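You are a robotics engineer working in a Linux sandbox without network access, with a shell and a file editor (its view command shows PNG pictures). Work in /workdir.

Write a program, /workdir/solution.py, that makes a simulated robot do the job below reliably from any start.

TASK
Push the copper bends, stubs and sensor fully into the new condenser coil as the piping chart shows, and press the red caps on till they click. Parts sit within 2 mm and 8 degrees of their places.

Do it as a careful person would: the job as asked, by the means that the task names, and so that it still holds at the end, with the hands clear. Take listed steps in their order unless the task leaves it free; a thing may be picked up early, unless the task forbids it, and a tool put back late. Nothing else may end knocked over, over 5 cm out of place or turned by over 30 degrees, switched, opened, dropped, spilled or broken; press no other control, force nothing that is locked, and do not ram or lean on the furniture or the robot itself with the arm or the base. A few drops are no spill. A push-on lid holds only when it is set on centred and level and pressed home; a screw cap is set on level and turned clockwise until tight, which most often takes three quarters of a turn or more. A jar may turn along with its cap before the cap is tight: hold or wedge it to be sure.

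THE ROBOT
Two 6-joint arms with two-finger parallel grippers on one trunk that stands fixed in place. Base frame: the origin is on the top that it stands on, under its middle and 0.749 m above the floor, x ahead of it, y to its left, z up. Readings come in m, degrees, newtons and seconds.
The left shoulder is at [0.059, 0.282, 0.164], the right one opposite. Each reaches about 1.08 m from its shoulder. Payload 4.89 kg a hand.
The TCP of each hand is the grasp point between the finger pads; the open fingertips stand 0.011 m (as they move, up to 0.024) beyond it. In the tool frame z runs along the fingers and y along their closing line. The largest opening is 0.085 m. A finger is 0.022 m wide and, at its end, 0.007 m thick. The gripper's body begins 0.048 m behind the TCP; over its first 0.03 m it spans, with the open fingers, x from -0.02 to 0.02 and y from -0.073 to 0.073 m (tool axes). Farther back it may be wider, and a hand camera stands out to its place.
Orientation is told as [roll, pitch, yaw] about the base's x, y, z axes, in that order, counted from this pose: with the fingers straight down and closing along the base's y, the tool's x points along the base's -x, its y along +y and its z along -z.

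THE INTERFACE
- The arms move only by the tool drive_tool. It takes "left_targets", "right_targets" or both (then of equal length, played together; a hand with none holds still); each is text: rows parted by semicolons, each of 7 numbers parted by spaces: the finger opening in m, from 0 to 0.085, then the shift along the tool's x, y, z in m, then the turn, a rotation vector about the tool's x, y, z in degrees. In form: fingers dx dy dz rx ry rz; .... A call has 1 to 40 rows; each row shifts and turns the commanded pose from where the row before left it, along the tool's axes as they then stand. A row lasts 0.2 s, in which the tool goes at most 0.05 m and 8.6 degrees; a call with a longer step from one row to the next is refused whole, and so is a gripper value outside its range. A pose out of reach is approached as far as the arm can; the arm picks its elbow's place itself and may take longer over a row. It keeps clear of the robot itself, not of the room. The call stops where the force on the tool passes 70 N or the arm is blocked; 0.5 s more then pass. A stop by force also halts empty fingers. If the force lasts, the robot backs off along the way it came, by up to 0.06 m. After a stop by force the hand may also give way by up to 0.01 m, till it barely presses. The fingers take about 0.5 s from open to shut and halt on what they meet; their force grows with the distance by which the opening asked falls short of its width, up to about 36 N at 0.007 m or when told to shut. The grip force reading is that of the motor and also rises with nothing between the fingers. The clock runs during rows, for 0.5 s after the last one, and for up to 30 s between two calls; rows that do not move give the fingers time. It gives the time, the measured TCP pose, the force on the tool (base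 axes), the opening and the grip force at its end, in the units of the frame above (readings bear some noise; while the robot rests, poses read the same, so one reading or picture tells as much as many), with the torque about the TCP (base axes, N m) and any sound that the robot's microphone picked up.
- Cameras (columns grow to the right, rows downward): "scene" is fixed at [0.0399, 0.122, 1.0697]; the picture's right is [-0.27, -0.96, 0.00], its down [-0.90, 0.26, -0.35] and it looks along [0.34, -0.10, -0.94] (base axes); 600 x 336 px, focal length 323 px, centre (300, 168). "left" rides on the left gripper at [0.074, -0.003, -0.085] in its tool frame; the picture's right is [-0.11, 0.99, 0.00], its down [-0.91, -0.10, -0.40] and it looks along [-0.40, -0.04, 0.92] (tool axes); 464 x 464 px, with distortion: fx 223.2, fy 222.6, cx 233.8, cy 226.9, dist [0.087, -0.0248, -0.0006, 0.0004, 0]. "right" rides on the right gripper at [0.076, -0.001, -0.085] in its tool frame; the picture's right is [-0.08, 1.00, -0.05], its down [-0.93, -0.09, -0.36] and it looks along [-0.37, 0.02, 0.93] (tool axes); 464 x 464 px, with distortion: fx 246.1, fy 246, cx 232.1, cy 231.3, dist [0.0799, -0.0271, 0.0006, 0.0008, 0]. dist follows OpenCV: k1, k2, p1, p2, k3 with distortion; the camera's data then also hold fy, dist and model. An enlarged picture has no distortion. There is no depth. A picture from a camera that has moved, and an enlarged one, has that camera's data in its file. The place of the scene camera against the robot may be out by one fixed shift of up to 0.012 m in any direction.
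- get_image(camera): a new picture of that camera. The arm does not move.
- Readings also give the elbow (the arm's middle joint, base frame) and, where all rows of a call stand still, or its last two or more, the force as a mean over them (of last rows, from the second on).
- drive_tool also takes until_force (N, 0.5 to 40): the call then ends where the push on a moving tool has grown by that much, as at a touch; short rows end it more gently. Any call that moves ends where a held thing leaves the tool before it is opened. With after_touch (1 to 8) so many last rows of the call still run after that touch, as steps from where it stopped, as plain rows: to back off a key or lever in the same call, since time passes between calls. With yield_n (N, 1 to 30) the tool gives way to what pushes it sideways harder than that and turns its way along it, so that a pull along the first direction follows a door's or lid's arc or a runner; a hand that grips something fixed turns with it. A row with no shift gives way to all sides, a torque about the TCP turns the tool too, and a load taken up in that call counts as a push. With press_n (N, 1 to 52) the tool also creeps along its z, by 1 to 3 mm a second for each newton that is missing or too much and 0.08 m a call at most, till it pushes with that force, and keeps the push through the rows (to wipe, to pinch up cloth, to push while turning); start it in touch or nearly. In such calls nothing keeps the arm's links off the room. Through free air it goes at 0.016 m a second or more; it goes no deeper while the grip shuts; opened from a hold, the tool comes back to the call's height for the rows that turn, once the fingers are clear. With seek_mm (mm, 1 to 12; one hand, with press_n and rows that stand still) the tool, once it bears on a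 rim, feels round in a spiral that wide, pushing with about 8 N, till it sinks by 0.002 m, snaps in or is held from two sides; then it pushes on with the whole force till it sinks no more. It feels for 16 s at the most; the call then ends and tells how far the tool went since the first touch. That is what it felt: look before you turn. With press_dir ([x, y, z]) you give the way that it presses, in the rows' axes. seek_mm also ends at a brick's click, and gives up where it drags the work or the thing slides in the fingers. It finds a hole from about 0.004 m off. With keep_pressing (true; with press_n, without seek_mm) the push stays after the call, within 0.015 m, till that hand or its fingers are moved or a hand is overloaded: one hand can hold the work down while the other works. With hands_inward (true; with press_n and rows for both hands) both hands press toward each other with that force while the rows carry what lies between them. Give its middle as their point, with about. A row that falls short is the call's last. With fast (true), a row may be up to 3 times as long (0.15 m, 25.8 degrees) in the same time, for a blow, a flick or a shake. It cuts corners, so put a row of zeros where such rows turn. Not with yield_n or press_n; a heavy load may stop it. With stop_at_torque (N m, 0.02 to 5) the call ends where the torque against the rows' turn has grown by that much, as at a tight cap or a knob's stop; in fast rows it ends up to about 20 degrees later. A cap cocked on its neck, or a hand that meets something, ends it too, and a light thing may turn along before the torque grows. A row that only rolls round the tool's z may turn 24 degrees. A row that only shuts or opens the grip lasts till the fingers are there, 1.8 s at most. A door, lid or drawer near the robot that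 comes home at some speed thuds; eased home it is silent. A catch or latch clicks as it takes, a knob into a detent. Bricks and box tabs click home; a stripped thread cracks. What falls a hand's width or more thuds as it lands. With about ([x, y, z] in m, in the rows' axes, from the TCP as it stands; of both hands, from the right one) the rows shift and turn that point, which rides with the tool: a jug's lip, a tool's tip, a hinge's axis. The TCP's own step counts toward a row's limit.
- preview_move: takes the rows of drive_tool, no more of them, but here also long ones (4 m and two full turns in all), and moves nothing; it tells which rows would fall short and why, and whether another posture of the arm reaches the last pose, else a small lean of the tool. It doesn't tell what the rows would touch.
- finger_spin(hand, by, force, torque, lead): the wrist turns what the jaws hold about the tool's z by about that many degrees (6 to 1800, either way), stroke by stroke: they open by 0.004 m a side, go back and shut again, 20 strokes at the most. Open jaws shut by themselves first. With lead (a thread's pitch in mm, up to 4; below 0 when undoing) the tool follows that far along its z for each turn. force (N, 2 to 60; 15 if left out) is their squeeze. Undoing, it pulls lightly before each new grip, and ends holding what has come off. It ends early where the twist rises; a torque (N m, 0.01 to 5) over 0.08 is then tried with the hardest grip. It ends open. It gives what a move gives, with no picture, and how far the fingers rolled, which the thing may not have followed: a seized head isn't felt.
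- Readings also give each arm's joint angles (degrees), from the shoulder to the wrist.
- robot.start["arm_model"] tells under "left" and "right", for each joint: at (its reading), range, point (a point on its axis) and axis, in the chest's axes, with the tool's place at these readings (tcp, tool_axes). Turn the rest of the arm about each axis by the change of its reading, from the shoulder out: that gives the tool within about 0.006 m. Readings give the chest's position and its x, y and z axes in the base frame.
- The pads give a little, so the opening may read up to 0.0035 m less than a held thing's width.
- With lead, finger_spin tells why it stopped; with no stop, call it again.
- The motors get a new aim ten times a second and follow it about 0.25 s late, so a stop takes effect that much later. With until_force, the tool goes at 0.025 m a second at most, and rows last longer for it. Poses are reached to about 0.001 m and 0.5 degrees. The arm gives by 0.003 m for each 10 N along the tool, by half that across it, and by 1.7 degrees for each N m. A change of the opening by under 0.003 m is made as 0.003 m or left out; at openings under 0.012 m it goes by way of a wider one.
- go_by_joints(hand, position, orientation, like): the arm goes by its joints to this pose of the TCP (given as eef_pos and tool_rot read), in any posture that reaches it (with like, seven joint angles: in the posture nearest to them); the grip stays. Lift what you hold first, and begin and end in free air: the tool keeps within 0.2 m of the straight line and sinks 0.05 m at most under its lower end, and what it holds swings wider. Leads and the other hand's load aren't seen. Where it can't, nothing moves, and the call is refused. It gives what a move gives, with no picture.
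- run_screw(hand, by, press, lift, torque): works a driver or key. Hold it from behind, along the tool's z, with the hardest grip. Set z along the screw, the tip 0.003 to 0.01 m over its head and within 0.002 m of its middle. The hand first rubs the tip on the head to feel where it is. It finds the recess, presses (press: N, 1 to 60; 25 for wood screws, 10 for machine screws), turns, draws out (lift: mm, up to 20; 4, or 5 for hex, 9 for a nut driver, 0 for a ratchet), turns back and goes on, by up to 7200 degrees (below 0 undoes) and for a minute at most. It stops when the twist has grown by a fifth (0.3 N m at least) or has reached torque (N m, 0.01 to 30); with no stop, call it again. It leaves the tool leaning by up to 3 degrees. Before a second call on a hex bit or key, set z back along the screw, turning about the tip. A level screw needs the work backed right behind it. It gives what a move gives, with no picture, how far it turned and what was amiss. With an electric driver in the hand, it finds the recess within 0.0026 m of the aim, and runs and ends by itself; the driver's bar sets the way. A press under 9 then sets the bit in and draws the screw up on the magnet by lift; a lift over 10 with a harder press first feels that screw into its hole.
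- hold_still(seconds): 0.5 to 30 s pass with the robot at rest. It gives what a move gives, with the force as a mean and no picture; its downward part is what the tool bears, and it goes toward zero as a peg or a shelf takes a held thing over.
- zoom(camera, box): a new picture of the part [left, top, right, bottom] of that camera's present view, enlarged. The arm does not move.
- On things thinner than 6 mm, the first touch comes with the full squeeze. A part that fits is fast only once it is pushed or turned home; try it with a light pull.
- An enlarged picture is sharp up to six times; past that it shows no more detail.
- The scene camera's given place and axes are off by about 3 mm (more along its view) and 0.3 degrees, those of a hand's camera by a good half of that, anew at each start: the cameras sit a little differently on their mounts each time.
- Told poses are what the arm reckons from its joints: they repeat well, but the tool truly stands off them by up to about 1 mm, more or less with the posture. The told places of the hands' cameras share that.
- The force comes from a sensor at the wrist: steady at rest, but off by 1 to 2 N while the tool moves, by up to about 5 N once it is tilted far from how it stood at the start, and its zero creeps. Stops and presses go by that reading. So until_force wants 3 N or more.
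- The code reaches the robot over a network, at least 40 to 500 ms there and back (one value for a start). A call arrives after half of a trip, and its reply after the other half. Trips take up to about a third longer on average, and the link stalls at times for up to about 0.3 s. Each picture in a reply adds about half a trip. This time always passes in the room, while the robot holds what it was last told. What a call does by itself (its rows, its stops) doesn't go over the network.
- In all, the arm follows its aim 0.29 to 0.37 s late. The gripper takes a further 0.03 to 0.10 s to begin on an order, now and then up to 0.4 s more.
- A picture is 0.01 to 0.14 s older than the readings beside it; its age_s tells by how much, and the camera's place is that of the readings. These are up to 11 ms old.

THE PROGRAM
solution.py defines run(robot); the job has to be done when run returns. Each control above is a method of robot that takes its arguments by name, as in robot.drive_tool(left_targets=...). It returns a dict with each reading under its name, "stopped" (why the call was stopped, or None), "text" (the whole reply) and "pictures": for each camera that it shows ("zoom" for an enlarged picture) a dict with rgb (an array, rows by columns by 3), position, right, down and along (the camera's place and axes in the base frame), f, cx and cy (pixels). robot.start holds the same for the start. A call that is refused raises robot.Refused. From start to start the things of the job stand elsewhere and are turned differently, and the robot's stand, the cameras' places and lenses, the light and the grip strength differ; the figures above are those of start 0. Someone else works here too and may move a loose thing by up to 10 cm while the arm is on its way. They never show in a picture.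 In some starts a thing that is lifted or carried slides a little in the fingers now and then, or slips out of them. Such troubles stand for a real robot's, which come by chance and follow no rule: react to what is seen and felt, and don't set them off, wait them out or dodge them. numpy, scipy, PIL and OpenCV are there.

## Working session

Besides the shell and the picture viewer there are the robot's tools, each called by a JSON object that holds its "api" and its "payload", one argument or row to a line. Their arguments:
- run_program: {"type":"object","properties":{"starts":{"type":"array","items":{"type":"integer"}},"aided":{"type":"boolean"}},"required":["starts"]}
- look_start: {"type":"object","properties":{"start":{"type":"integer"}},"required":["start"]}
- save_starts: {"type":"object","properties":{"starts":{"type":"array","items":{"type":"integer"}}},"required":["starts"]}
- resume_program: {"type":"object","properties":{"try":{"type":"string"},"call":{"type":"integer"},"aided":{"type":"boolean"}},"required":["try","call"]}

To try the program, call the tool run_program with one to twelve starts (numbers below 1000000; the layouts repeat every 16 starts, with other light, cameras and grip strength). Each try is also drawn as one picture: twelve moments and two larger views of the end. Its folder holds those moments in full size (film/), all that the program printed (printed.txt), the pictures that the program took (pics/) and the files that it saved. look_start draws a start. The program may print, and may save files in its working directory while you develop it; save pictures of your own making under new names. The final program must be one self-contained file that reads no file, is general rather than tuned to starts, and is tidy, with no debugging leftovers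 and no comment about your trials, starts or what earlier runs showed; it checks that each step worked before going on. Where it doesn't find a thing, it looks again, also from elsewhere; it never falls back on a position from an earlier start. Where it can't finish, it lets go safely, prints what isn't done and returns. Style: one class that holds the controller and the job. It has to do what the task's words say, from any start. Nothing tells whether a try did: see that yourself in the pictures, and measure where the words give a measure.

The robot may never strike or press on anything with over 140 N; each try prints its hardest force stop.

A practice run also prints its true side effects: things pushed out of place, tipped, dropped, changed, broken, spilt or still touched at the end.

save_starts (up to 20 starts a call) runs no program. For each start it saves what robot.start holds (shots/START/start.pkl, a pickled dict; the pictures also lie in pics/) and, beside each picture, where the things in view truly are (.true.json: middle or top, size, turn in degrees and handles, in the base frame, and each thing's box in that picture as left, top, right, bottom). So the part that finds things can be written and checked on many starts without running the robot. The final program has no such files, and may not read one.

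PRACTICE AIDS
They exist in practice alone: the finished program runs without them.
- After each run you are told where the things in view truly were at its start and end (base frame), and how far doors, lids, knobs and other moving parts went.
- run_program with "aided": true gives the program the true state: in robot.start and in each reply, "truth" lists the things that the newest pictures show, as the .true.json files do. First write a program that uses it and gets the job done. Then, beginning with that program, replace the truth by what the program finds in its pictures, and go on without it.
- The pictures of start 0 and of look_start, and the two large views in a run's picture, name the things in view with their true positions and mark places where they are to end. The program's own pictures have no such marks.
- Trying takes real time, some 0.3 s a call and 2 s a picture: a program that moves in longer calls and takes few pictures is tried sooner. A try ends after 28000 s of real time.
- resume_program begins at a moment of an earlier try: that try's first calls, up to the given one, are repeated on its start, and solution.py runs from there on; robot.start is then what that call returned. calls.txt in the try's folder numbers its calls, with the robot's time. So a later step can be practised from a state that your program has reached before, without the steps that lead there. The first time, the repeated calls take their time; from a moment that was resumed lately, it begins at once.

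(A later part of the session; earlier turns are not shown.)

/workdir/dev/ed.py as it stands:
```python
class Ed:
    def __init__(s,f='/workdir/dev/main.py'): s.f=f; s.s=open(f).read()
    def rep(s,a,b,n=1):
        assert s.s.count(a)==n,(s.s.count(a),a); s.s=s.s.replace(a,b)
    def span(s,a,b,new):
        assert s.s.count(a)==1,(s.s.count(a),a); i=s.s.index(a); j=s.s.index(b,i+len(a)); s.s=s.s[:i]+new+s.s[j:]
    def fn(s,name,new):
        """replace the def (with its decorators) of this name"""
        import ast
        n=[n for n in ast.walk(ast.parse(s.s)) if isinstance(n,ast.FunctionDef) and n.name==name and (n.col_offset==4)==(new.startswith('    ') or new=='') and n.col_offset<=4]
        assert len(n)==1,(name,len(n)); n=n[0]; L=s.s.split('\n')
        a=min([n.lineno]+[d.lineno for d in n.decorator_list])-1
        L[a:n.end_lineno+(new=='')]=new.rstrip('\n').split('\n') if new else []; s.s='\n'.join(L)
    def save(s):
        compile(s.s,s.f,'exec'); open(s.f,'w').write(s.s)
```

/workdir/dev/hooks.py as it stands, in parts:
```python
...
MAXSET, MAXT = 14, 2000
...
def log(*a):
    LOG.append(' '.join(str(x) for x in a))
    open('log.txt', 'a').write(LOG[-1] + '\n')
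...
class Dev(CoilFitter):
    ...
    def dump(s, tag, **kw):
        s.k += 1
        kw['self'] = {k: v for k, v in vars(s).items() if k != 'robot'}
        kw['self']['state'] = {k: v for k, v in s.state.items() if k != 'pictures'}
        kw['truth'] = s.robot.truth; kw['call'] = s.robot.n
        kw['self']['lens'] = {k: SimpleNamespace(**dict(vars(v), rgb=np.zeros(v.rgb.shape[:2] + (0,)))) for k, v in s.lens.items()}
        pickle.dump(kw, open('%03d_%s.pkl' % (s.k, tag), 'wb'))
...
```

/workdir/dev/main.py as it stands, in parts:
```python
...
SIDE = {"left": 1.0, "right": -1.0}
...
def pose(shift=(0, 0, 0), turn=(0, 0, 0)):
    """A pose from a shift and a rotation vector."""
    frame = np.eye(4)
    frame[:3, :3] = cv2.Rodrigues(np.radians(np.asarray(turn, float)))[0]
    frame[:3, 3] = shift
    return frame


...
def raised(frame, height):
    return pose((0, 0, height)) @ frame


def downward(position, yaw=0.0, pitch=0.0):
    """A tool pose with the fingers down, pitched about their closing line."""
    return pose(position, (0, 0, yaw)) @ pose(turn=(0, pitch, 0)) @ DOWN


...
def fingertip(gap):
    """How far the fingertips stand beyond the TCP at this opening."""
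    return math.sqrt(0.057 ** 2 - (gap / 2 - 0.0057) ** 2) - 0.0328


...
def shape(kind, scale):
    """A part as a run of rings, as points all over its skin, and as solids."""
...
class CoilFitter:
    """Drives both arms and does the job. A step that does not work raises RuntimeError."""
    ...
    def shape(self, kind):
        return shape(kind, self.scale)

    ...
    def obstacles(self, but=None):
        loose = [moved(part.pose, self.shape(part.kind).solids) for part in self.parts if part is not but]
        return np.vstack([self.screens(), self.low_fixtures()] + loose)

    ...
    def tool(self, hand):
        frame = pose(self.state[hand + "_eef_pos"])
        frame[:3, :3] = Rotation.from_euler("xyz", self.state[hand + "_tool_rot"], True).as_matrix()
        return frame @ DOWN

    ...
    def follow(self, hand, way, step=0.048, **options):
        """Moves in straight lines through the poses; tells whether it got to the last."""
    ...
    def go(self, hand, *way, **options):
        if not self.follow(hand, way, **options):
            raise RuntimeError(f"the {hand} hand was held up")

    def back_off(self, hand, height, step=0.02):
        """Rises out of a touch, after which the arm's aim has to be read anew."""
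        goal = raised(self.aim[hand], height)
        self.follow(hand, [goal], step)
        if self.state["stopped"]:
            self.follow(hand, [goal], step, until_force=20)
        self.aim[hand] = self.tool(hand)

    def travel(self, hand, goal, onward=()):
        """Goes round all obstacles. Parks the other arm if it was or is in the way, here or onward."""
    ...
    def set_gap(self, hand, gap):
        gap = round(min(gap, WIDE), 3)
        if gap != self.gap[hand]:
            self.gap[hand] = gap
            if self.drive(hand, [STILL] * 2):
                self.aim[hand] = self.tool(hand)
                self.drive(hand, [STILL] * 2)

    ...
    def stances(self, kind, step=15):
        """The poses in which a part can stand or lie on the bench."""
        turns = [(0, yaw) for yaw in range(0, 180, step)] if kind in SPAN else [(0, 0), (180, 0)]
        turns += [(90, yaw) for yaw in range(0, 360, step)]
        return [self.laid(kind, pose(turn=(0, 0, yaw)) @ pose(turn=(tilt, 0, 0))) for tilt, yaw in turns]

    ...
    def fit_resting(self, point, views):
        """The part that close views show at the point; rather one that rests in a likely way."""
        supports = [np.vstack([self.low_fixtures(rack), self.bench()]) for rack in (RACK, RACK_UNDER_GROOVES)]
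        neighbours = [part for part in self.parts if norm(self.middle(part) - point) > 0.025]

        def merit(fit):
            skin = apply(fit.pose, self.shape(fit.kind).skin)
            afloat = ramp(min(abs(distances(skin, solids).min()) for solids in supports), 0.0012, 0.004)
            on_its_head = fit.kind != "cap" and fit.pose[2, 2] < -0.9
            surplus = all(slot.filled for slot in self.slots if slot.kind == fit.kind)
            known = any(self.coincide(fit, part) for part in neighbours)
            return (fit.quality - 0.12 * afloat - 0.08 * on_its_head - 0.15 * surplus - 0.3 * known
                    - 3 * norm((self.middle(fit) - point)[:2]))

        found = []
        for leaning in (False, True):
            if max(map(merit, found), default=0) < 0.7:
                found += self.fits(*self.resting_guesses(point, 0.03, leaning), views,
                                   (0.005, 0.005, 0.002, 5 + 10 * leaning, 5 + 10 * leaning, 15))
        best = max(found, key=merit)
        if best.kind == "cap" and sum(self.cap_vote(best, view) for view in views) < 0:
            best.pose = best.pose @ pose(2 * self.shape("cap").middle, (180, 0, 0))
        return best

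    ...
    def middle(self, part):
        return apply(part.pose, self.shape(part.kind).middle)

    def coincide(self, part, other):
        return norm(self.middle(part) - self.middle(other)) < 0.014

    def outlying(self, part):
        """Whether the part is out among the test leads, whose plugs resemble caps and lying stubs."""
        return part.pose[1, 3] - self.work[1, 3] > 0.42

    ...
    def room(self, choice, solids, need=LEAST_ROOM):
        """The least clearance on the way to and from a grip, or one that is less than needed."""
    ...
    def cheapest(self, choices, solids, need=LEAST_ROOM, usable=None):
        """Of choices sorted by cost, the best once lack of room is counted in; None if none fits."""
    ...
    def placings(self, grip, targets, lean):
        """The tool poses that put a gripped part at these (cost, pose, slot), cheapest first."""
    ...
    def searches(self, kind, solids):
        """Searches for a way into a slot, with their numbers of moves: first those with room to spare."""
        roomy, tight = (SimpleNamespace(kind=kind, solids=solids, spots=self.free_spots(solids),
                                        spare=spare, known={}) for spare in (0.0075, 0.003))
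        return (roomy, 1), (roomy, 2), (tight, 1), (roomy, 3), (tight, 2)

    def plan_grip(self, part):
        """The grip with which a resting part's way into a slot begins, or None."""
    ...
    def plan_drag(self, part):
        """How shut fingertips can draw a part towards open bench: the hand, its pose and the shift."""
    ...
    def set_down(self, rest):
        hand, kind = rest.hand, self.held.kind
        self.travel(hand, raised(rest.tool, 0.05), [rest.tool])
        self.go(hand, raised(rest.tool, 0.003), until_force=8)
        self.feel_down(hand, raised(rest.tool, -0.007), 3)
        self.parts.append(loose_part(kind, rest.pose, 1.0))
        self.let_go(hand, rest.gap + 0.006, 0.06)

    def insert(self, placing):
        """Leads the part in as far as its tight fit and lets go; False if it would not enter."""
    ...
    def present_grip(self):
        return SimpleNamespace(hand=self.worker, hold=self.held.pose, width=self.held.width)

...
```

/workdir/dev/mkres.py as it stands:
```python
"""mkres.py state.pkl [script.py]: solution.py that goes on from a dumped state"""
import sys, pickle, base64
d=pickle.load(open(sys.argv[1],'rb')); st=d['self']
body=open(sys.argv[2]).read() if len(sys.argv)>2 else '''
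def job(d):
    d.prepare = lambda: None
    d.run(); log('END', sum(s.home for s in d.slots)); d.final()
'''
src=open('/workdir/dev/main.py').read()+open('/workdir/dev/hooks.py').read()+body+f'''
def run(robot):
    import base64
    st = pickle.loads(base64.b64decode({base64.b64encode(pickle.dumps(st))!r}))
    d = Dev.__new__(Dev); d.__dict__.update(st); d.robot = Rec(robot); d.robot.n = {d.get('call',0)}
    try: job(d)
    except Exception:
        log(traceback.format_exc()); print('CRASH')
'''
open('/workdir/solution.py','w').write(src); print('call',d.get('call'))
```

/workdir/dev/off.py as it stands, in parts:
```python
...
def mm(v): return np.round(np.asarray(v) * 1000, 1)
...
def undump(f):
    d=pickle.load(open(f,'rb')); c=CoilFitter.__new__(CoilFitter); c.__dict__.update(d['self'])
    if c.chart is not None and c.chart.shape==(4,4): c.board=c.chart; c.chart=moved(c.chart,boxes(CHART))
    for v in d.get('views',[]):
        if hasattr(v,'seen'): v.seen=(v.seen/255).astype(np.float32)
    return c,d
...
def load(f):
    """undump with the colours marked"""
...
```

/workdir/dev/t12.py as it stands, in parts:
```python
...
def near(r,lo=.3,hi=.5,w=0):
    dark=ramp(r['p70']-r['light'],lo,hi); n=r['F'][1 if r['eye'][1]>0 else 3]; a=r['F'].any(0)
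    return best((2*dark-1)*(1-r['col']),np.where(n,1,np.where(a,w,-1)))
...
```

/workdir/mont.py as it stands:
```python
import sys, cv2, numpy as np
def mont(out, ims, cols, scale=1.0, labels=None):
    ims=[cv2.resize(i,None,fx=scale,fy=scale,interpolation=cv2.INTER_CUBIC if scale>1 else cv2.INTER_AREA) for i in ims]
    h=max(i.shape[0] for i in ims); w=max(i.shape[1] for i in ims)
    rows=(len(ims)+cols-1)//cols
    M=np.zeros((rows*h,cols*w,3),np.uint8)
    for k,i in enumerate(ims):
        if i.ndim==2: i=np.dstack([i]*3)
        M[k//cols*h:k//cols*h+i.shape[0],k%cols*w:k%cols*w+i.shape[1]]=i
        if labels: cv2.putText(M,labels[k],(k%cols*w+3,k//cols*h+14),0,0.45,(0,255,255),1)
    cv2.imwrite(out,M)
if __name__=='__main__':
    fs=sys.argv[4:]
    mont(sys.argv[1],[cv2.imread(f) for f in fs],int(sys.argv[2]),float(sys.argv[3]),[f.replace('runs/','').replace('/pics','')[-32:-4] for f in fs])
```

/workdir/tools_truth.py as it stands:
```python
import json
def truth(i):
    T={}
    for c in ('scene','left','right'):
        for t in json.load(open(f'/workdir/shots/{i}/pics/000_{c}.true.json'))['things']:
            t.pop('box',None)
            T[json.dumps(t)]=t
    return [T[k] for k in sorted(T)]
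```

```bash
cd /workdir/dev; python3 - <<'E'
from ed import *
e=Ed()
e.rep('''        neighbours = [part for part in self.parts if norm(self.middle(part) - point) > 0.025]

''','''
        def is_neighbour(fit, part):
            away, off = (norm(self.middle(part) - place) for place in (point, self.middle(fit)))
            return off < min(away / 2, 0.014) and (away > 0.025 or part.kind == fit.kind)

''')
e.rep("known = any(self.coincide(fit, part) for part in neighbours)","known = any(is_neighbour(fit, part) for part in self.parts)")
e.save()
E
REFIT=1 python3 - <<'E'
import sys; sys.path.insert(0,'/workdir/dev')
from off import *
for k in (48,53,58,60):
    c,d=load(f'/workdir/runs/055_start122/{k:03d}_fit.pkl'); r=c.fit_resting(d['point'],d['views']); print(k,r.kind,r.quality)
# which stored fits have a near neighbour at all
n=0;L=[]
for f in sorted(glob.glob('/workdir/runs/0[2-5]*/*_fit.pkl')):
    try: d=pickle.load(open(f,'rb'))
    except Exception as e: continue
    if 'point' not in d: continue
    c=CoilFitter.__new__(CoilFitter); c.__dict__.update(d['self']); n+=1
    if any(.001<norm(c.middle(q)-d['point'])<.0285 for q in c.parts): L.append(f)
print(n,len(L)); pickle.dump(L,open('/workdir/dev/near.pk','wb')); print([f[14:-8] for f in L])
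E
```

```text
48 sensor 0.7319259795848327
53 sensor 0.7343609991159338
58 cap 0.790185035451292
60 sensor 0.7009595799295473
706 55
['022_start69/029', '022_start69/049', '022_start69/050', '027_start84/056', '027_start84/089', '033_start111/122', '033_start111/123', '033_start111/144', '033_start111/145', '033_start111/147', '033_start111/148', '050_start122/069', '050_start122/070', '050_start122/072', '050_start122/073', '050_start122/093', '050_start122/094', '050_start122/102', '050_start122/103', '050_start122/108', '050_start122/109', '050_start39/042', '050_start39/043', '050_start39/071', '050_start39/072', '052_start122/067', '052_start122/068', '052_start122/079', '052_start122/080', '052_start122/085', '052_start122/086', '053_start122/073', '053_start122/074', '053_start122/081', '053_start122/082', '053_start122/084', '053_start122/085', '053_start122/099', '053_start122/100', '055_start122/048', '055_start122/053', '055_start122/058', '055_start122/060', '055_start122/064', '055_start122/065', '055_start122/071', '055_start122/073', '055_start122/077', '055_start122/078', '055_start122/084', '055_start122/086', '055_start122/095', '055_start122/096', '055_start122/100', '055_start122/101']
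```

```bash
cd /workdir/dev; cat > t54.py <<'E'
from off import *
from multiprocessing import Pool
def one(f):
    c,d=load(f); r=c.fit_resting(d['point'],d['views']); o=d['result']
    return f[14:-8], o.kind, round(o.quality,2), r.kind, round(r.quality,2), mm(c.middle(r)-c.middle(o)), c.outlying(r)
if __name__=='__main__':
    for x in Pool(2).imap(one,pickle.load(open('near.pk','rb'))):
        if x[1]!=x[3] or norm(x[5])>2: print(*x)
E
time python3 t54.py; python3 mkres.py ../runs/050_start122/045_setback.pkl j3.py
```

```text
022_start69/050 necked 0.54 necked 0.57 [-0.1  3.1  0.4] True
027_start84/089 necked 0.46 cap 0.45 [ 7.8 -9.5  3.9] True
033_start111/147 cap 0.5 necked 0.51 [-6.8  2.6  0.7] True
050_start122/069 cap 0.4 necked 0.49 [-1.7  3.3 -2.9] True
050_start122/070 cap 0.39 necked 0.5 [-1.3  3.5 -4.1] True
050_start122/093 cap 0.37 necked 0.49 [-0.8 -4.9 -1.1] True
050_start122/094 cap 0.35 necked 0.47 [-3.1  5.7 -4.6] True
050_start122/102 necked 0.51 cap 0.39 [ 4.1 -9.2  5.1] True
050_start122/108 cap 0.38 necked 0.47 [-3.9 11.4 -4.2] True
050_start122/109 cap 0.37 necked 0.46 [-1.7  6.4 -3.8] True
052_start122/067 cap 0.4 cap 0.41 [ 2.7 -4.9  1.3] True
052_start122/080 cap 0.35 necked 0.49 [ 0.   1.8 -5.2] True
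053_start122/073 collared 0.29 necked 0.32 [-0.9  4.3 -2.1] True
053_start122/081 cap 0.37 necked 0.46 [-2.3  8.  -3.7] True
055_start122/048 cap 0.81 sensor 0.73 [-16.5  -4.2  -3.1] False
055_start122/053 cap 0.81 sensor 0.73 [-16.3  -4.1  -3.5] False
055_start122/060 cap 0.79 sensor 0.7 [-16.4  -4.   -3.2] False
055_start122/064 cap 0.38 necked 0.51 [-1.9 -2.8 -1.2] True
055_start122/073 cap 0.79 sensor 0.7 [-16.4  -3.9  -3.1] False
055_start122/086 cap 0.79 sensor 0.69 [-16.4  -3.9  -2.9] False
055_start122/096 cap 0.82 sensor 0.66 [-16.5  -4.2  -3.2] False
055_start122/100 cap 0.4 necked 0.51 [-4.6 10.1 -1.3] True
055_start122/101 cap 0.37 necked 0.5 [-2.4 -0.3 -0.9] True
call 559
real	2m25.534s
user	4m34.339s
sys	0m5.167s
```

{"api": "resume_program", "payload": {
  "try": "050_start122",
  "call": 559,
  "aided": true
}}

```text
start 122: the program ran to its end; ended at 2124 s after 408 calls; force stops 0; side effects: none; picture: runs/056_start122/film.png
truly, at the start (base frame, m): short return bend middle [0.451, 0.28, 0.014], turned 93.0 degrees; short return bend middle [0.508, 0.159, 0.014], turned -53.0 degrees; short return bend middle [0.35, 0.272, 0.014], turned -65.0 degrees; short return bend middle [0.422, -0.036, 0.014], turned -13.0 degrees; short return bend middle [0.228, -0.192, 0.014], turned -154.0 degrees; short return bend middle [0.455, -0.209, 0.014], turned -118.0 degrees; short return bend middle [0.385, -0.295, 0.001], turned 84.0 degrees; tall crossover bend middle [0.394, 0.162, 0.03], turned -94.0 degrees; necked liquid stub middle [0.414, 0.256, 0.017], turned -122.0 degrees; collared gas stub middle [0.465, 0.03, 0.02], turned -80.0 degrees; tall crossover bend middle [0.348, -0.453, 0.03], turned -94.0 degrees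; necked liquid stub middle [0.427, -0.28, 0.017], turned 42.0 degrees; blue coil sensor middle [0.225, -0.042, 0.016], turned 146.0 degrees; red dust cap middle [0.221, -0.271, 0.004], turned 121.0 degrees; red dust cap middle [0.443, -0.14, 0.004], turned -54.0 degrees; piping chart middle [0.582, -0.109, 0.128], turned -93.0 degrees
truly, at the end (base frame, m): short return bend middle [0.332, -0.069, 0.099], turned 146.0 degrees; short return bend middle [0.323, -0.014, 0.099], turned 86.0 degrees; short return bend middle [0.339, 0.024, 0.099], turned -34.0 degrees; short return bend middle [0.314, -0.313, 0.099], turned 146.0 degrees; short return bend middle [0.324, -0.176, 0.099], turned -154.0 degrees; short return bend middle [0.33, -0.276, 0.099], turned -94.0 degrees; short return bend middle [0.329, -0.115, 0.099], turned 26.0 degrees; short return bend middle [0.321, -0.222, 0.099], turned -34.0 degrees; tall crossover bend middle [0.332, -0.068, 0.107], turned -124.0 degrees; necked liquid stub middle [0.34, -0.139, 0.103], turned -158.0 degrees; collared gas stub middle [0.349, -0.016, 0.106], turned -82.0 degrees; tall crossover bend middle [0.321, -0.222, 0.107], turned -124.0 degrees; necked liquid stub middle [0.313, -0.152, 0.103], turned -9.0 degrees; collared gas stub middle [0.304, -0.274, 0.106], turned 17.0 degrees; red dust cap middle [0.221, -0.271, 0.004], turned 121.0 degrees; red dust cap middle [0.443, -0.14, 0.004], turned -54.0 degrees
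CRASH
```

```bash
cd /workdir/dev; cp main.py ../solution.py; grep -v '^    S ' ../runs/056_start122/log.txt | cut -c1-220 | head -90
```

```text
opening 0.0112
  at [ 41.9 -32.9  30.4]
SETBACK INJECTED drop of sensor at [ 50.2 -51.   54.1] call 565 t 1096.9 ['mh', 'wall_drop']
survey 47 call 591 cpu 6.9
HANDLE sensor [ 410.3 -137.7    0.7] call 591 t 1133.3 cpu 34
  fit 48 2 q 0.88 sensor at [ 409.9 -137.8    1.4] tilt 89.9 ERR [-0.1  0.2  0.4] truetilt 90 W[82.6 13.7  6.3] ax[ 0.7 -0.7  0. ]
  fit 49 3 q 0.86 sensor at [ 409.8 -137.7    1.2] tilt 89.5 ERR [-0.2  0.3  0.2] truetilt 90 W[82.5 13.8  6.1] ax[ 0.7 -0.7  0. ]
  pick right w 41.1 cost 9.8 tooltilt 30 room 2.8 q [ 26.  25. 108. 104.  98. -13.] call 597
  picked 41.3 t 1165.8
  at [38.8 89.  24.2]
SETBACK INJECTED drop of sensor at [52.9 89.7 51.5] call 608 t 1180.5 ['handle', 'handle', 'mh', 'wall_drop']
survey 51 call 634 cpu 5.1
HANDLE sensor [374.5 -65.2   8.7] call 634 t 1214.6 cpu 45
  fit 52 2 q 0.52 sensor at [374.7 -65.    9.2] tilt 89.4 ERR [1.7 0.  0.2] truetilt 90 W[42.1 83.7 14.2] ax[0.1 1.  0. ]
  fit 53 3 q 0.68 sensor at [373.5 -65.2   9. ] tilt 91.9 ERR [ 0.5 -0.2 -0. ] truetilt 90 W[40.9 83.4 13.9] ax[ 0.  1. -0.]
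  pick right w 41.1 cost 10.3 tooltilt 17 room 1.6 q [  27.   20.  116.  120.   82. -149.] call 640
  picked 41.3 t 1264.2
  at [39.2 -9.4 24.6]
SETBACK INJECTED drop of sensor at [54.  -5.8 50.2] call 651 t 1275.3 ['handle', 'handle', 'mh', 'wall_drop']
survey 55 call 677 cpu 5.6
HANDLE sensor [ 458.6 -183.3    0.7] call 677 t 1311.8 cpu 75
  fit 56 2 q 0.90 sensor at [ 458.1 -183.5    1.4] tilt 90.5 ERR [ 0.1 -0.5  0.4] truetilt 90 W[134.1 -28.3   6.4] ax[ 0.1  1.  -0. ]
  fit 57 3 q 0.91 sensor at [ 458.1 -183.4    1.3] tilt 90.2 ERR [ 0.1 -0.4  0.3] truetilt 90 W[134.1 -28.2   6.3] ax[ 0.1  1.  -0. ]
  pick right w 11.3 cost 4.7 tooltilt 1 room 7.9 q [ 16.  15. 127. 143.  90. -62.] call 683
  picked 11.2 t 1344.5
  at [47.1 60.4 26.2]
SETBACK INJECTED drop of sensor at [67.2 55.9 49. ] call 694 t 1356.8 ['handle', 'handle', 'mh', 'wall_drop']
survey 59 call 720 cpu 8.1
HANDLE sensor [367.1 -85.5   8.7] call 720 t 1391.9 cpu 89
  fit 60 2 q 0.69 sensor at [367.2 -86.1   8.4] tilt 91.0 ERR [ 0.2 -0.1 -0.6] truetilt 90 W[36.2 62.1 13.3] ax[-0.1  1.  -0. ]
  fit 61 3 q 0.72 sensor at [367.2 -86.    8.6] tilt 91.8 ERR [ 0.2 -0.  -0.4] truetilt 90 W[36.2 62.2 13.6] ax[-0.1  1.  -0. ]
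  DRAG left tooltilt 49 [40.  0.  0.] call 726
  feel [ 0.5 -0.5  0.4] [0.4, 1.9, 0.6]
HANDLE sensor [395.2 -86.    8.6] call 735 t 1463.4 cpu 117
  fit 62 2 q 0.62 sensor at [368.5 -85.8   8.2] tilt 90.5 ERR [-0.5  0.2 -0.8] truetilt 90 W[37.5 62.5 13.2] ax[-0.  1. -0.]
  fit 63 3 q 0.69 sensor at [368.6 -85.8   8.7] tilt 92.7 ERR [-0.4  0.2 -0.3] truetilt 90 W[37.6 62.5 13.7] ax[-0.  1. -0.]
  DRAG left tooltilt 56 [ 38.6 -10.4   0. ] call 742
  feel [ 0.4 -0.3  3.3] [-0.8, 0.9, 0.7]
HANDLE sensor [395.7 -93.    8.7] call 750 t 1539.1 cpu 149
SETBACK the right hand has no clear way call 752 t 1543.2 ['handle', 'handle', 'examine', 'travel']
HANDLE sensor [395.7 -93.    8.7] call 754 t 1549.1 cpu 150
  fit 65 2 q 0.69 sensor at [373.5 -86.1   8.2] tilt 91.0 ERR [ 0.5 -0.1 -0.8] truetilt 90 W[42.5 62.6 13.1] ax[-0.  1. -0.]
  fit 66 3 q 0.73 sensor at [373.2 -85.9   8.2] tilt 88.2 ERR [ 0.2  0.1 -0.8] truetilt 90 W[42.2 62.7 13.2] ax[-0.  1.  0.]
  pick right w 41.1 cost 10.4 tooltilt 11 room 1.9 q [  25.   16.  123.  130.   84. -153.] call 761
  picked 41.3 t 1603.6
  at [-38.2 -20.9  32.6]
SETBACK INJECTED drop of sensor at [-56.4 -15.8  56. ] call 773 t 1621.9 ['handle', 'handle', 'mh', 'wall_drop']
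survey 68 call 800 cpu 6.4
HANDLE sensor [ 300.8 -146.     8.7] call 800 t 1657.2 cpu 182
  fit 69 2 q 0.75 sensor at [ 292.3 -145.5    9.4] tilt 90.3 ERR [ 0.3 -0.5  0.4] truetilt 90 W[-34.1  -2.7  14.3] ax[-0. -1. -0.]
  fit 70 3 q 0.77 sensor at [ 292.3 -145.4    9.2] tilt 89.9 ERR [ 0.3 -0.4  0.2] truetilt 90 W[-34.1  -2.6  14.2] ax[-0. -1.  0.]
SETBACK the sensor cannot be reached where it is call 806 t 1682.0 ['handle', 'handle', 'drag', 'plan_drag', 'plan_drag']
HANDLE sensor [ 292.3 -145.4    9.2] call 807 t 1705.5 cpu 205
  fit 72 2 q 0.75 sensor at [ 292.3 -145.5    8.9] tilt 92.3 ERR [ 0.3 -0.5 -0.1] truetilt 90 W[-34.1  -2.6  13.9] ax[-0. -1. -0.]
  fit 73 3 q 0.74 sensor at [ 292.5 -145.5    8.7] tilt 93.2 ERR [ 0.5 -0.5 -0.3] truetilt 90 W[-33.9  -2.7  13.6] ax[-0.  -1.  -0.1]
SETBACK the sensor cannot be reached where it is call 814 t 1720.0 ['handle', 'handle', 'drag', 'plan_drag', 'plan_drag']
HANDLE sensor [377.7 450.8   0.7] call 815 t 1741.8 cpu 227
  fit 75 2 q 0.40 sensor at [376.4 452.6   0.4] tilt 85.6 W[  5.6 600.    5.4] ax[-0.5  0.8  0.1]
  fit 76 3 q 0.44 sensor at [371.3 459.2   4.8] tilt 100.0 W[  0.  606.2   9.7] ax[ 0.6 -0.8 -0.2]
SETBACK what looked like a sensor is none on a closer look call 821 t 1756.2 ['handle', 'handle', 'examine']
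HANDLE sensor [ 292.5 -145.5    8.7] call 822 t 1767.4 cpu 242
  fit 78 2 q 0.64 sensor at [ 292.2 -145.2    8.9] tilt 91.2 ERR [ 0.2 -0.2 -0.1] truetilt 90 W[-34.3  -2.4  13.8] ax[-0. -1. -0.]
  fit 79 3 q 0.74 sensor at [ 292.5 -145.     9.1] tilt 93.1 ERR [0.5 0.  0.1] truetilt 90 W[-34.   -2.2  14.1] ax[-0.  -1.  -0.1]
SETBACK the sensor cannot be reached where it is call 828 t 1785.3 ['handle', 'handle', 'drag', 'plan_drag', 'plan_drag']
survey 81 call 854 cpu 5.2
HANDLE sensor [377.7 450.6   0.7] call 854 t 1837.3 cpu 275
  fit 82 2 q 0.41 sensor at [376.  451.9   1. ] tilt 87.4 W[  5.2 599.3   5.9] ax[-0.5  0.9  0. ]
  fit 83 3 q 0.42 sensor at [369.7 459.5   1.7] tilt 90.2 W[ -1.6 606.4   6.6] ax[ 0.8 -0.6 -0. ]
SETBACK what looked like a sensor is none on a closer look call 860 t 1857.4 ['handle', 'handle', 'examine']
survey 85 call 885 cpu 7.7
HANDLE cap [ 221.1 -271.6    3.5] call 885 t 1900.5 cpu 296
  fit 86 2 q 0.90 cap at [ 221.4 -271.6    3.6] tilt 0.5 ERR [ 0.4 -0.6 -0.4] truetilt 0 W[ -95.5 -133.7    8.6] ax[ 0. -0.  1.]
HANDLE cap [ 443.7 -140.1    3.5] call 889 t 1918.0 cpu 298
  fit 87 2 q 0.92 cap at [ 443.5 -139.6    4.6] tilt 0.4 ERR [0.5 0.4 0.6] truetilt 0 W[116.2  14.4   9.5] ax[-0. -0.  1.]
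HANDLE necked [ 221.2 -132.7   16.9] call 893 t 1924.2 cpu 300
  fit 88 2 q 0.28 collared at [ 227.6 -134.1   21.5] tilt 97.0 W[-99.5   3.9  26.4] ax[ 0.6 -0.8 -0.1]
  fit 89 3 q 0.18 collared at [ 216.5 -133.8   20.8] tilt 97.3 W[-110.6    3.4   25.7] ax[-0.4 -0.9 -0.1]
SETBACK what looked like a necked stub is none on a closer look call 899 t 1940.5 ['handle', 'handle', 'examine']
HANDLE cap [289.5 355.1   4. ] call 900 t 1950.2 cpu 313
  fit 91 2 q 0.39 cap at [289.3 357.2   4.9] tilt 81.1 W[-74.3 498.4   9.8] ax[ 0.2 -1.   0.2]
  fit 92 3 q 0.39 cap at [289.1 357.5   5.2] tilt 74.3 W[-74.5 498.7  10.2] ax[ 0.2 -0.9  0.3]
SETBACK what looked like a cap is none on a closer look call 906 t 1962.3 ['handle', 'handle', 'examine']
HANDLE necked [282.2 373.2  16.9] call 907 t 1972.2 cpu 324
  fit 94 2 q 0.52 necked at [286.6 362.4   2. ] tilt 91.1 W[-77.3 503.5   6.9] ax[-0.4  0.9 -0. ]
  fit 95 3 q 0.48 necked at [285.5 364.8   2.2] tilt 90.7 W[-78.6 505.8   7.2] ax[-0.4  0.9 -0. ]
SETBACK what looked like a necked stub is none on a closer look call 913 t 1986.8 ['handle', 'handle', 'examine']
HANDLE necked [317.4 447.6   1. ] call 914 t 1996.5 cpu 337
  fit 97 2 q 0.31 necked at [317.8 439.9   4.2] tilt 108.1 W[-51.9 583.    9.1] ax[-0.   0.9 -0.3]
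  fit 98 3 q 0.29 necked at [318.6 438.5   1.3] tilt 91.7 W[-51.  581.7   6.2] ax[-0.1  1.  -0. ]
SETBACK the necked stub is gone on a closer look call 920 t 2010.2 ['handle', 'handle', 'examine']
```

```bash
cd /workdir/dev; sed -n 560,568p ../runs/055_start122/calls.txt | cut -c1-150; python3 mkres.py ../runs/055_start122/046_setback.pkl
```

```text
560 1057.0 s hold_still
561 1085.5 s drive_tool
562 1088.5 s drive_tool
563 1089.8 s drive_tool
564 1091.1 s drive_tool
565 1093.4 s drive_tool
566 1096.1 s drive_tool
567 1097.7 s drive_tool
568 1103.2 s drive_tool
call 565
```

{"api": "resume_program", "payload": {
  "try": "055_start122",
  "call": 565,
  "aided": true
}}

```text
start 122: the program ran to its end; ended at 1128 s after 25 calls; force stops 0; side effects: none; picture: runs/057_start122/film.png
truly, at the start (base frame, m): short return bend middle [0.451, 0.28, 0.014], turned 93.0 degrees; short return bend middle [0.508, 0.159, 0.014], turned -53.0 degrees; short return bend middle [0.35, 0.272, 0.014], turned -65.0 degrees; short return bend middle [0.422, -0.036, 0.014], turned -13.0 degrees; short return bend middle [0.228, -0.192, 0.014], turned -154.0 degrees; short return bend middle [0.455, -0.209, 0.014], turned -118.0 degrees; short return bend middle [0.385, -0.295, 0.001], turned 84.0 degrees; tall crossover bend middle [0.394, 0.162, 0.03], turned -94.0 degrees; necked liquid stub middle [0.414, 0.256, 0.017], turned -122.0 degrees; collared gas stub middle [0.465, 0.03, 0.02], turned -80.0 degrees; tall crossover bend middle [0.348, -0.453, 0.03], turned -94.0 degrees; necked liquid stub middle [0.427, -0.28, 0.017], turned 42.0 degrees; blue coil sensor middle [0.225, -0.042, 0.016], turned 146.0 degrees; red dust cap middle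 [0.221, -0.271, 0.004], turned 121.0 degrees; red dust cap middle [0.443, -0.14, 0.004], turned -54.0 degrees; piping chart middle [0.582, -0.109, 0.128], turned -93.0 degrees
truly, at the end (base frame, m): short return bend middle [0.332, -0.069, 0.099], turned 146.0 degrees; short return bend middle [0.323, -0.014, 0.099], turned 86.0 degrees; short return bend middle [0.339, 0.024, 0.099], turned -34.0 degrees; short return bend middle [0.314, -0.313, 0.099], turned 146.0 degrees; short return bend middle [0.324, -0.176, 0.099], turned -154.0 degrees; short return bend middle [0.33, -0.276, 0.099], turned -94.0 degrees; short return bend middle [0.329, -0.115, 0.099], turned 26.0 degrees; short return bend middle [0.321, -0.222, 0.099], turned -34.0 degrees; tall crossover bend middle [0.332, -0.068, 0.107], turned -124.0 degrees; necked liquid stub middle [0.34, -0.139, 0.103], turned -158.0 degrees; collared gas stub middle [0.349, -0.016, 0.106], turned -82.0 degrees; tall crossover bend middle [0.321, -0.222, 0.107], turned -124.0 degrees; necked liquid stub middle [0.313, -0.152, 0.103], turned -9.0 degrees; collared gas stub middle [0.304, -0.274, 0.106], turned 17.0 degrees; blue coil sensor middle [0.39, -0.117, 0.004], turned -51.0 degrees; red dust cap middle [0.221, -0.271, 0.004], turned 121.0 degrees
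CRASH
```

```bash
cd /workdir/dev; cp main.py ../solution.py; grep -v '^    S ' ../runs/057_start122/log.txt | cut -c1-220 | head -60
```

```text
Traceback (most recent call last):
  File "solution.py", line 2026, in run
    try: job(d)
         ~~~^^^
  File "solution.py", line 2020, in job
    d.run(); log('END', sum(s.home for s in d.slots)); d.final()
    ~~~~~^^
  File "solution.py", line 1872, in run
    self.do_stage(kinds)
    ~~~~~~~~~~~~~^^^^^^^
  File "solution.py", line 1859, in do_stage
    self.attempt(self.survey)
    ~~~~~~~~~~~~^^^^^^^^^^^^^
  File "solution.py", line 1993, in attempt
    try: step(*a); return True
         ~~~~^^^^
  File "solution.py", line 1320, in survey
    self.parts, self.surveyed = self.find_parts(views), True
                                ~~~~~~~~~~~~~~~^^^^^^^
  File "solution.py", line 1937, in find_parts
    s.dump('survey', views=slim(views)); t = time.process_time()
    ~~~~~~^^^^^^^^^^^^^^^^^^^^^^^^^^^^^
  File "solution.py", line 1919, in dump
    pickle.dump(kw, open('%03d_%s.pkl' % (s.k, tag), 'wb'))
    ~~~~~~~~~~~^^^^^^^^^^^^^^^^^^^^^^^^^^^^^^^^^^^^^^^^^^^^
AttributeError: Can't get local object 'job.<locals>.<lambda>'
```

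```bash
cd /workdir/dev; sed -i 's/d.prepare = lambda: None/Dev.prepare = lambda d: None/' mkres.py; python3 mkres.py ../runs/055_start122/047_survey.pkl
```

```text
call 591
```

{"api": "resume_program", "payload": {
  "try": "055_start122",
  "call": 591,
  "aided": true
}}

```text
start 122: the program ran to its end; ended at 1408 s after 144 calls; force stops 0; side effects: none; picture: runs/058_start122/film.png
truly, at the start (base frame, m): short return bend middle [0.451, 0.28, 0.014], turned 93.0 degrees; short return bend middle [0.508, 0.159, 0.014], turned -53.0 degrees; short return bend middle [0.35, 0.272, 0.014], turned -65.0 degrees; short return bend middle [0.422, -0.036, 0.014], turned -13.0 degrees; short return bend middle [0.228, -0.192, 0.014], turned -154.0 degrees; short return bend middle [0.455, -0.209, 0.014], turned -118.0 degrees; short return bend middle [0.385, -0.295, 0.001], turned 84.0 degrees; tall crossover bend middle [0.394, 0.162, 0.03], turned -94.0 degrees; necked liquid stub middle [0.414, 0.256, 0.017], turned -122.0 degrees; collared gas stub middle [0.465, 0.03, 0.02], turned -80.0 degrees; tall crossover bend middle [0.348, -0.453, 0.03], turned -94.0 degrees; necked liquid stub middle [0.427, -0.28, 0.017], turned 42.0 degrees; blue coil sensor middle [0.225, -0.042, 0.016], turned 146.0 degrees; red dust cap middle [0.221, -0.271, 0.004], turned 121.0 degrees; red dust cap middle [0.443, -0.14, 0.004], turned -54.0 degrees; piping chart middle [0.582, -0.109, 0.128], turned -93.0 degrees
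truly, at the end (base frame, m): short return bend middle [0.332, -0.069, 0.099], turned 146.0 degrees; short return bend middle [0.323, -0.014, 0.099], turned 86.0 degrees; short return bend middle [0.339, 0.024, 0.099], turned -34.0 degrees; short return bend middle [0.314, -0.313, 0.099], turned 146.0 degrees; short return bend middle [0.324, -0.176, 0.099], turned -154.0 degrees; short return bend middle [0.33, -0.276, 0.099], turned -94.0 degrees; short return bend middle [0.329, -0.115, 0.099], turned 26.0 degrees; short return bend middle [0.321, -0.222, 0.099], turned -34.0 degrees; tall crossover bend middle [0.332, -0.068, 0.107], turned -124.0 degrees; necked liquid stub middle [0.34, -0.139, 0.103], turned -158.0 degrees; collared gas stub middle [0.349, -0.016, 0.106], turned -82.0 degrees; tall crossover bend middle [0.321, -0.222, 0.107], turned -124.0 degrees; necked liquid stub middle [0.313, -0.152, 0.103], turned -9.0 degrees; collared gas stub middle [0.304, -0.274, 0.106], turned 17.0 degrees; blue coil sensor middle [0.285, -0.143, 0.088], turned -159.0 degrees; red dust cap middle [0.349, -0.016, 0.127], turned -167.0 degrees
All parts are pressed home.
```

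```bash
cd /workdir/dev; cp main.py ../solution.py; grep -v '^    S ' ../runs/058_start122/log.txt | cut -c1-220 | head -70
```

```text
survey 48 call 615 cpu 6.3
HANDLE sensor [ 390.8 -117.2    4.7] call 615 t 1155.3 cpu 8
  fit 49 2 q 0.85 sensor at [ 390.4 -117.     4.1] tilt 98.9 ERR [0.4 0.  0.1] truetilt 100
  fit 50 3 q 0.87 sensor at [ 390.6 -116.9    4.2] tilt 98.7 ERR [0.6 0.1 0.2] truetilt 100
  pick right w 11.3 cost 4.8 tooltilt 33 room 10.7 q [ 18.  25. 108. 102.  79.  15.] call 621
  picked 11.2 t 1198.5
  held 51 q 0.86 foot moved [-0.2 -0.1 -0.3] [-0.1  0.3  0.2] sensor at [ 438.3 -190.   208.4] tilt 65.5 ERR [0.3 0.  0.4] truetilt 66
  SETDOWN [ 548.1 -381.9    0.7] lying call 632
  feel [ 0.2 -0.1  5.5] [-0.6, 0.7, -1.4]
HANDLE sensor [ 548.1 -402.4    0.7] call 637 t 1221.1 cpu 24
  fit 52 2 q 0.90 sensor at [ 548.6 -402.4    1.2] tilt 89.2 ERR [ 0.6 -0.4  0.2] truetilt 90
  fit 53 3 q 0.90 sensor at [ 548.5 -402.4    1.2] tilt 89.6 ERR [ 0.5 -0.4  0.2] truetilt 90
  pick right w 11.3 cost 3.0 tooltilt 60 room 10.4 q [-39.  30. 114.  98.  47.  32.] call 643
  picked 11.2 t 1244.5
  held 54 q 0.87 foot moved [-0.3 -0.3  0.1] [ 0.1 -0.7 -0.1] sensor at [ 445.1 -194.1  201.6] tilt 29.1 ERR [ 0.1 -0.1  0.6] truetilt 30
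  insert the well tooltilt 29 room 8.0 call 653
  feel [ 0.9  0.  14.3] [0.7, -0.1, -0.1]
  feel [0.1 0.  0.7] [0.4, 0.2, 0.4]
  press sensor right from [0.4 0.4 0.7] to [ 0.6 -0.1  0.3] [-4.5, 0.3, 48.8] 
HANDLE cap [ 443.9 -139.4    7.5] call 668 t 1281.7 cpu 27
  fit 55 2 q 0.90 cap at [ 443.5 -139.6    3.6] tilt 0.5
  pick right w 17.8 cost -0.5 tooltilt 0 room 7.9 q [ 20.  15. 127. 142.  90. -13.] call 672
  picked 18.0 t 1298.5
  held 56 q 0.81 foot moved [ 0.3  0.  -0.8] [-0.1  0.8  0. ] cap at [ 442.3 -193.2  215.4] tilt 0.8
  insert front 11 tooltilt 1 room 4.3 call 682
  feel [-0.   0.3  2.8] [-1.4, -0.2, -0.5]
   NOTE call 691 t 1319.6 ['heard: snap']
  press cap right from [0.6 0.  2. ] to [ 0.6 -0.6 -0.1] [-4.3, 2.2, 50.8] click
HANDLE cap [ 220.9 -271.9    3.5] call 697 t 1327.5 cpu 30
  fit 57 2 q 0.91 cap at [ 221.4 -271.7    2.7] tilt 0.7 ERR [ 0.4 -0.7 -1.3] truetilt 0
  pick right w 17.8 cost 1.6 tooltilt 29 room 10.5 q [ 38.  -5. 152. 134. 116. 118.] call 701
  picked 18.0 t 1352.3
  held 58 q 0.83 foot moved [ 0.8 -0.2 -2.1] [-0.1 -0.8  0.1] cap at [ 441.5 -192.4  214.6] tilt 29.3 ERR [-0.5  0.6  0.6] truetilt 29
  insert back 2 tooltilt 29 room 4.0 call 711
  feel [ 0.9 -0.   2.4] [-1.0, -0.4, 0.2]
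   NOTE call 720 t 1378.9 ['heard: snap']
  press cap right from [0.6 0.7 2.1] to [ 0.4  0.3 -0.1] [-3.3, -0.6, 48.7] click
END 17
FINAL necked front 7 [0.3 0.  0.9] 0 [0.081, 0.125]
FINAL collared front 11 [0.4 0.6 1. ] 0 [0.081, 0.131]
FINAL cap front 11 MISSING
FINAL collared back 2 [-0.4  0.2  1. ] 0 [0.081, 0.131]
FINAL cap back 2 [-0.4  0.2  0.7] 0 [0.118, 0.136]
FINAL necked back 6 [-0.3 -0.3  0.9] 0 [0.081, 0.125]
FINAL short front 1-back 1 [0.  0.9 0.7] 0 [0.081, 0.118]
FINAL short front 2-front 3 [0.1 0.2 0.7] 0 [0.081, 0.118]
FINAL short front 4-back 4 [-0.2 -0.2  0.7] 0 [0.081, 0.118]
FINAL tall front 5-back 3 [-0.2  0.8  0.7] 0 [0.081, 0.134]
FINAL short front 6-back 5 [ 0.2 -0.3  0.7] 0 [0.081, 0.118]
FINAL short front 8-back 7 [-0.2 -0.   0.7] 0 [0.081, 0.118]
FINAL short front 9-back 9 [ 0.2 -0.1  0.7] 0 [0.081, 0.118]
FINAL tall front 10-back 8 [ 0.2 -0.1  0.7] 0 [0.081, 0.134]
FINAL short front 12-back 12 [-0.   0.8  0.7] 0 [0.081, 0.118]
FINAL short back 10-back 11 [-0.1  0.5  0.7] 0 [0.081, 0.118]
FINAL sensor the well [-0.  -0.7  1. ] 2 [0.067, 0.109]
```

```bash
cd /workdir/dev; python3 - <<'E'
from off import *
c,d=load('/workdir/runs/055_start122/048_fit.pkl'); r=c.fit_resting(d['point'],d['views'])
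part=min(c.parts,key=lambda q:norm(c.middle(q)-d['point'])); part.pose=r.pose
g=c.plan_grip(part); print(g and (g.hand,g.width,g.cost,c.room(g,c.obstacles(but=part)),g.point))
if not g: print(c.plan_drag(part))
E
cat > j4.py <<'E'

MAXT = 5000; MAXSET = 8
def job(d):
    def prep(s):
        s.state = s.robot.hold_still(seconds=0.5); s.aim = {h: s.tool(h) for h in SIDE}
        cap = min((p for p in s.parts if p.kind == 'cap'), key=lambda p: abs(p.pose[0, 3] - .443))
        c = cap.pose[:3, 3] * [1, 1, 0] + [0, 0, s.work[2, 3]]
        search = s.searches('sensor', s.obstacles())[0][0]
        T = [(0, pose(c + [0, -.045, 0]) @ ly @ sp, None) for ly in s.stances('sensor', 90)[2:] for sp in s.shape('sensor').spins if abs(ly[0, 2]) > .9]
        rest = s.cheapest(s.placings(s.present_grip(), T, 68), search.solids)
        s.set_down(rest); s.set_gap('right', 0)
        t = downward(c + [0.002, .03, fingertip(0) + .003])
        s.travel('right', raised(t, .05)); s.go('right', t, until_force=8); s.follow('right', [pose((0, -.0435, 0)) @ t], .002, until_force=8)
        s.follow('right', [t]); s.back_off('right', .06); s.surveyed = False
    Dev.prepare = prep
    d.run(); log('END', sum(s.home for s in d.slots))
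E
python3 mkres.py ../runs/058_start122/051_held.pkl j4.py
```

```text
('right', 0.011295367982569176, np.float64(5.498819998327845), np.float64(0.00371469123655769), array([0.    , 0.    , 0.0337]))
call 632
```

{"api": "resume_program", "payload": {
  "try": "058_start122",
  "call": 632,
  "aided": true
}}

```text
start 122: the program ran to its end; ended at 1210 s after 1 calls; force stops 0; side effects: coil sensor is still touched; picture: runs/059_start122/film.png
truly, at the start (base frame, m): short return bend middle [0.451, 0.28, 0.014], turned 93.0 degrees; short return bend middle [0.508, 0.159, 0.014], turned -53.0 degrees; short return bend middle [0.35, 0.272, 0.014], turned -65.0 degrees; short return bend middle [0.422, -0.036, 0.014], turned -13.0 degrees; short return bend middle [0.228, -0.192, 0.014], turned -154.0 degrees; short return bend middle [0.455, -0.209, 0.014], turned -118.0 degrees; short return bend middle [0.385, -0.295, 0.001], turned 84.0 degrees; tall crossover bend middle [0.394, 0.162, 0.03], turned -94.0 degrees; necked liquid stub middle [0.414, 0.256, 0.017], turned -122.0 degrees; collared gas stub middle [0.465, 0.03, 0.02], turned -80.0 degrees; tall crossover bend middle [0.348, -0.453, 0.03], turned -94.0 degrees; necked liquid stub middle [0.427, -0.28, 0.017], turned 42.0 degrees; blue coil sensor middle [0.225, -0.042, 0.016], turned 146.0 degrees; red dust cap middle [0.221, -0.271, 0.004], turned 121.0 degrees; red dust cap middle [0.443, -0.14, 0.004], turned -54.0 degrees; piping chart middle [0.582, -0.109, 0.128], turned -93.0 degrees
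truly, at the end (base frame, m): short return bend middle [0.332, -0.069, 0.099], turned 146.0 degrees; short return bend middle [0.323, -0.014, 0.099], turned 86.0 degrees; short return bend middle [0.339, 0.024, 0.099], turned -34.0 degrees; short return bend middle [0.314, -0.313, 0.099], turned 146.0 degrees; short return bend middle [0.324, -0.176, 0.099], turned -154.0 degrees; short return bend middle [0.33, -0.276, 0.099], turned -94.0 degrees; short return bend middle [0.329, -0.115, 0.099], turned 26.0 degrees; short return bend middle [0.321, -0.222, 0.099], turned -34.0 degrees; tall crossover bend middle [0.332, -0.068, 0.107], turned -124.0 degrees; necked liquid stub middle [0.34, -0.139, 0.103], turned -158.0 degrees; collared gas stub middle [0.349, -0.016, 0.106], turned -82.0 degrees; tall crossover bend middle [0.321, -0.222, 0.107], turned -124.0 degrees; necked liquid stub middle [0.313, -0.152, 0.103], turned -9.0 degrees; collared gas stub middle [0.304, -0.274, 0.106], turned 17.0 degrees; blue coil sensor middle [0.438, -0.19, 0.208], turned 166.0 degrees; red dust cap middle [0.221, -0.271, 0.004], turned 121.0 degrees
CRASH
```

```bash
cd /workdir/dev; cp main.py ../solution.py; grep -v '^    S ' ../runs/059_start122/log.txt | cut -c1-220 | head -70
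```

```text
Traceback (most recent call last):
  File "solution.py", line 2038, in run
    try: job(d)
         ~~~^^^
  File "solution.py", line 2032, in job
    d.run(); log('END', sum(s.home for s in d.slots))
    ~~~~~^^
  File "solution.py", line 1870, in run
    if self.attempt(self.prepare):
       ~~~~~~~~~~~~^^^^^^^^^^^^^^
  File "solution.py", line 1993, in attempt
    try: step(*a); return True
         ~~~~^^^^
  File "solution.py", line 2027, in prep
    s.set_down(rest); s.set_gap('right', 0)
    ~~~~~~~~~~^^^^^^
  File "solution.py", line 1980, in set_down
    log('  SETDOWN', mm(rest.pose[:3, 3]), 'upright' if rest.pose[2, 2] > .9 else 'lying', 'call', s.robot.n); return super().set_down(rest)
                        ^^^^^^^^^
AttributeError: 'NoneType' object has no attribute 'pose'
```

```bash
cd /workdir/dev; python3 - <<'E'
from off import *
s,d=undump('/workdir/runs/058_start122/051_held.pkl')
cap = min((p for p in s.parts if p.kind == 'cap'), key=lambda p: abs(p.pose[0, 3] - .443))
c = cap.pose[:3, 3] * [1, 1, 0] + [0, 0, s.work[2, 3]]; print(c)
search = s.searches('sensor', s.obstacles())[0][0]
for off in ([0,-.045,0],[0,.045,0],[.045,0,0],[-.04,0,0]):
  for ly in s.stances('sensor', 45)[2:]:
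    T = [(0, pose(c + off) @ ly @ sp, None) for sp in s.shape('sensor').spins]
    P=s.placings(s.present_grip(), T, 68); rest = s.cheapest(P, search.solids)
    print(off, ly[:3,2], len(P), rest is not None)
E
```

```text
[ 0.4439 -0.1394 -0.0049]
[0, -0.045, 0] [ 0. -1.  0.] 1 True
[0, -0.045, 0] [ 0.7071 -0.7071  0.    ] 1 True
[0, -0.045, 0] [ 1. -0.  0.] 1 False
[0, -0.045, 0] [0.7071 0.7071 0.    ] 1 True
[0, -0.045, 0] [0. 1. 0.] 1 True
[0, -0.045, 0] [-0.7071  0.7071  0.    ] 1 False
[0, -0.045, 0] [-1.  0.  0.] 1 False
[0, -0.045, 0] [-0.7071 -0.7071  0.    ] 1 False
[0, 0.045, 0] [ 0. -1.  0.] 1 True
[0, 0.045, 0] [ 0.7071 -0.7071  0.    ] 1 True
[0, 0.045, 0] [ 1. -0.  0.] 1 False
[0, 0.045, 0] [0.7071 0.7071 0.    ] 1 True
[0, 0.045, 0] [0. 1. 0.] 1 True
[0, 0.045, 0] [-0.7071  0.7071  0.    ] 1 False
[0, 0.045, 0] [-1.  0.  0.] 1 False
[0, 0.045, 0] [-0.7071 -0.7071  0.    ] 1 False
[0.045, 0, 0] [ 0. -1.  0.] 1 False
[0.045, 0, 0] [ 0.7071 -0.7071  0.    ] 1 False
[0.045, 0, 0] [ 1. -0.  0.] 1 False
[0.045, 0, 0] [0.7071 0.7071 0.    ] 1 False
[0.045, 0, 0] [0. 1. 0.] 1 False
[0.045, 0, 0] [-0.7071  0.7071  0.    ] 1 False
[0.045, 0, 0] [-1.  0.  0.] 1 True
[0.045, 0, 0] [-0.7071 -0.7071  0.    ] 1 False
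[-0.04, 0, 0] [ 0. -1.  0.] 1 False
[-0.04, 0, 0] [ 0.7071 -0.7071  0.    ] 1 True
[-0.04, 0, 0] [ 1. -0.  0.] 1 True
[-0.04, 0, 0] [0.7071 0.7071 0.    ] 1 False
[-0.04, 0, 0] [0. 1. 0.] 1 False
[-0.04, 0, 0] [-0.7071  0.7071  0.    ] 1 False
[-0.04, 0, 0] [-1.  0.  0.] 1 False
[-0.04, 0, 0] [-0.7071 -0.7071  0.    ] 1 False
```

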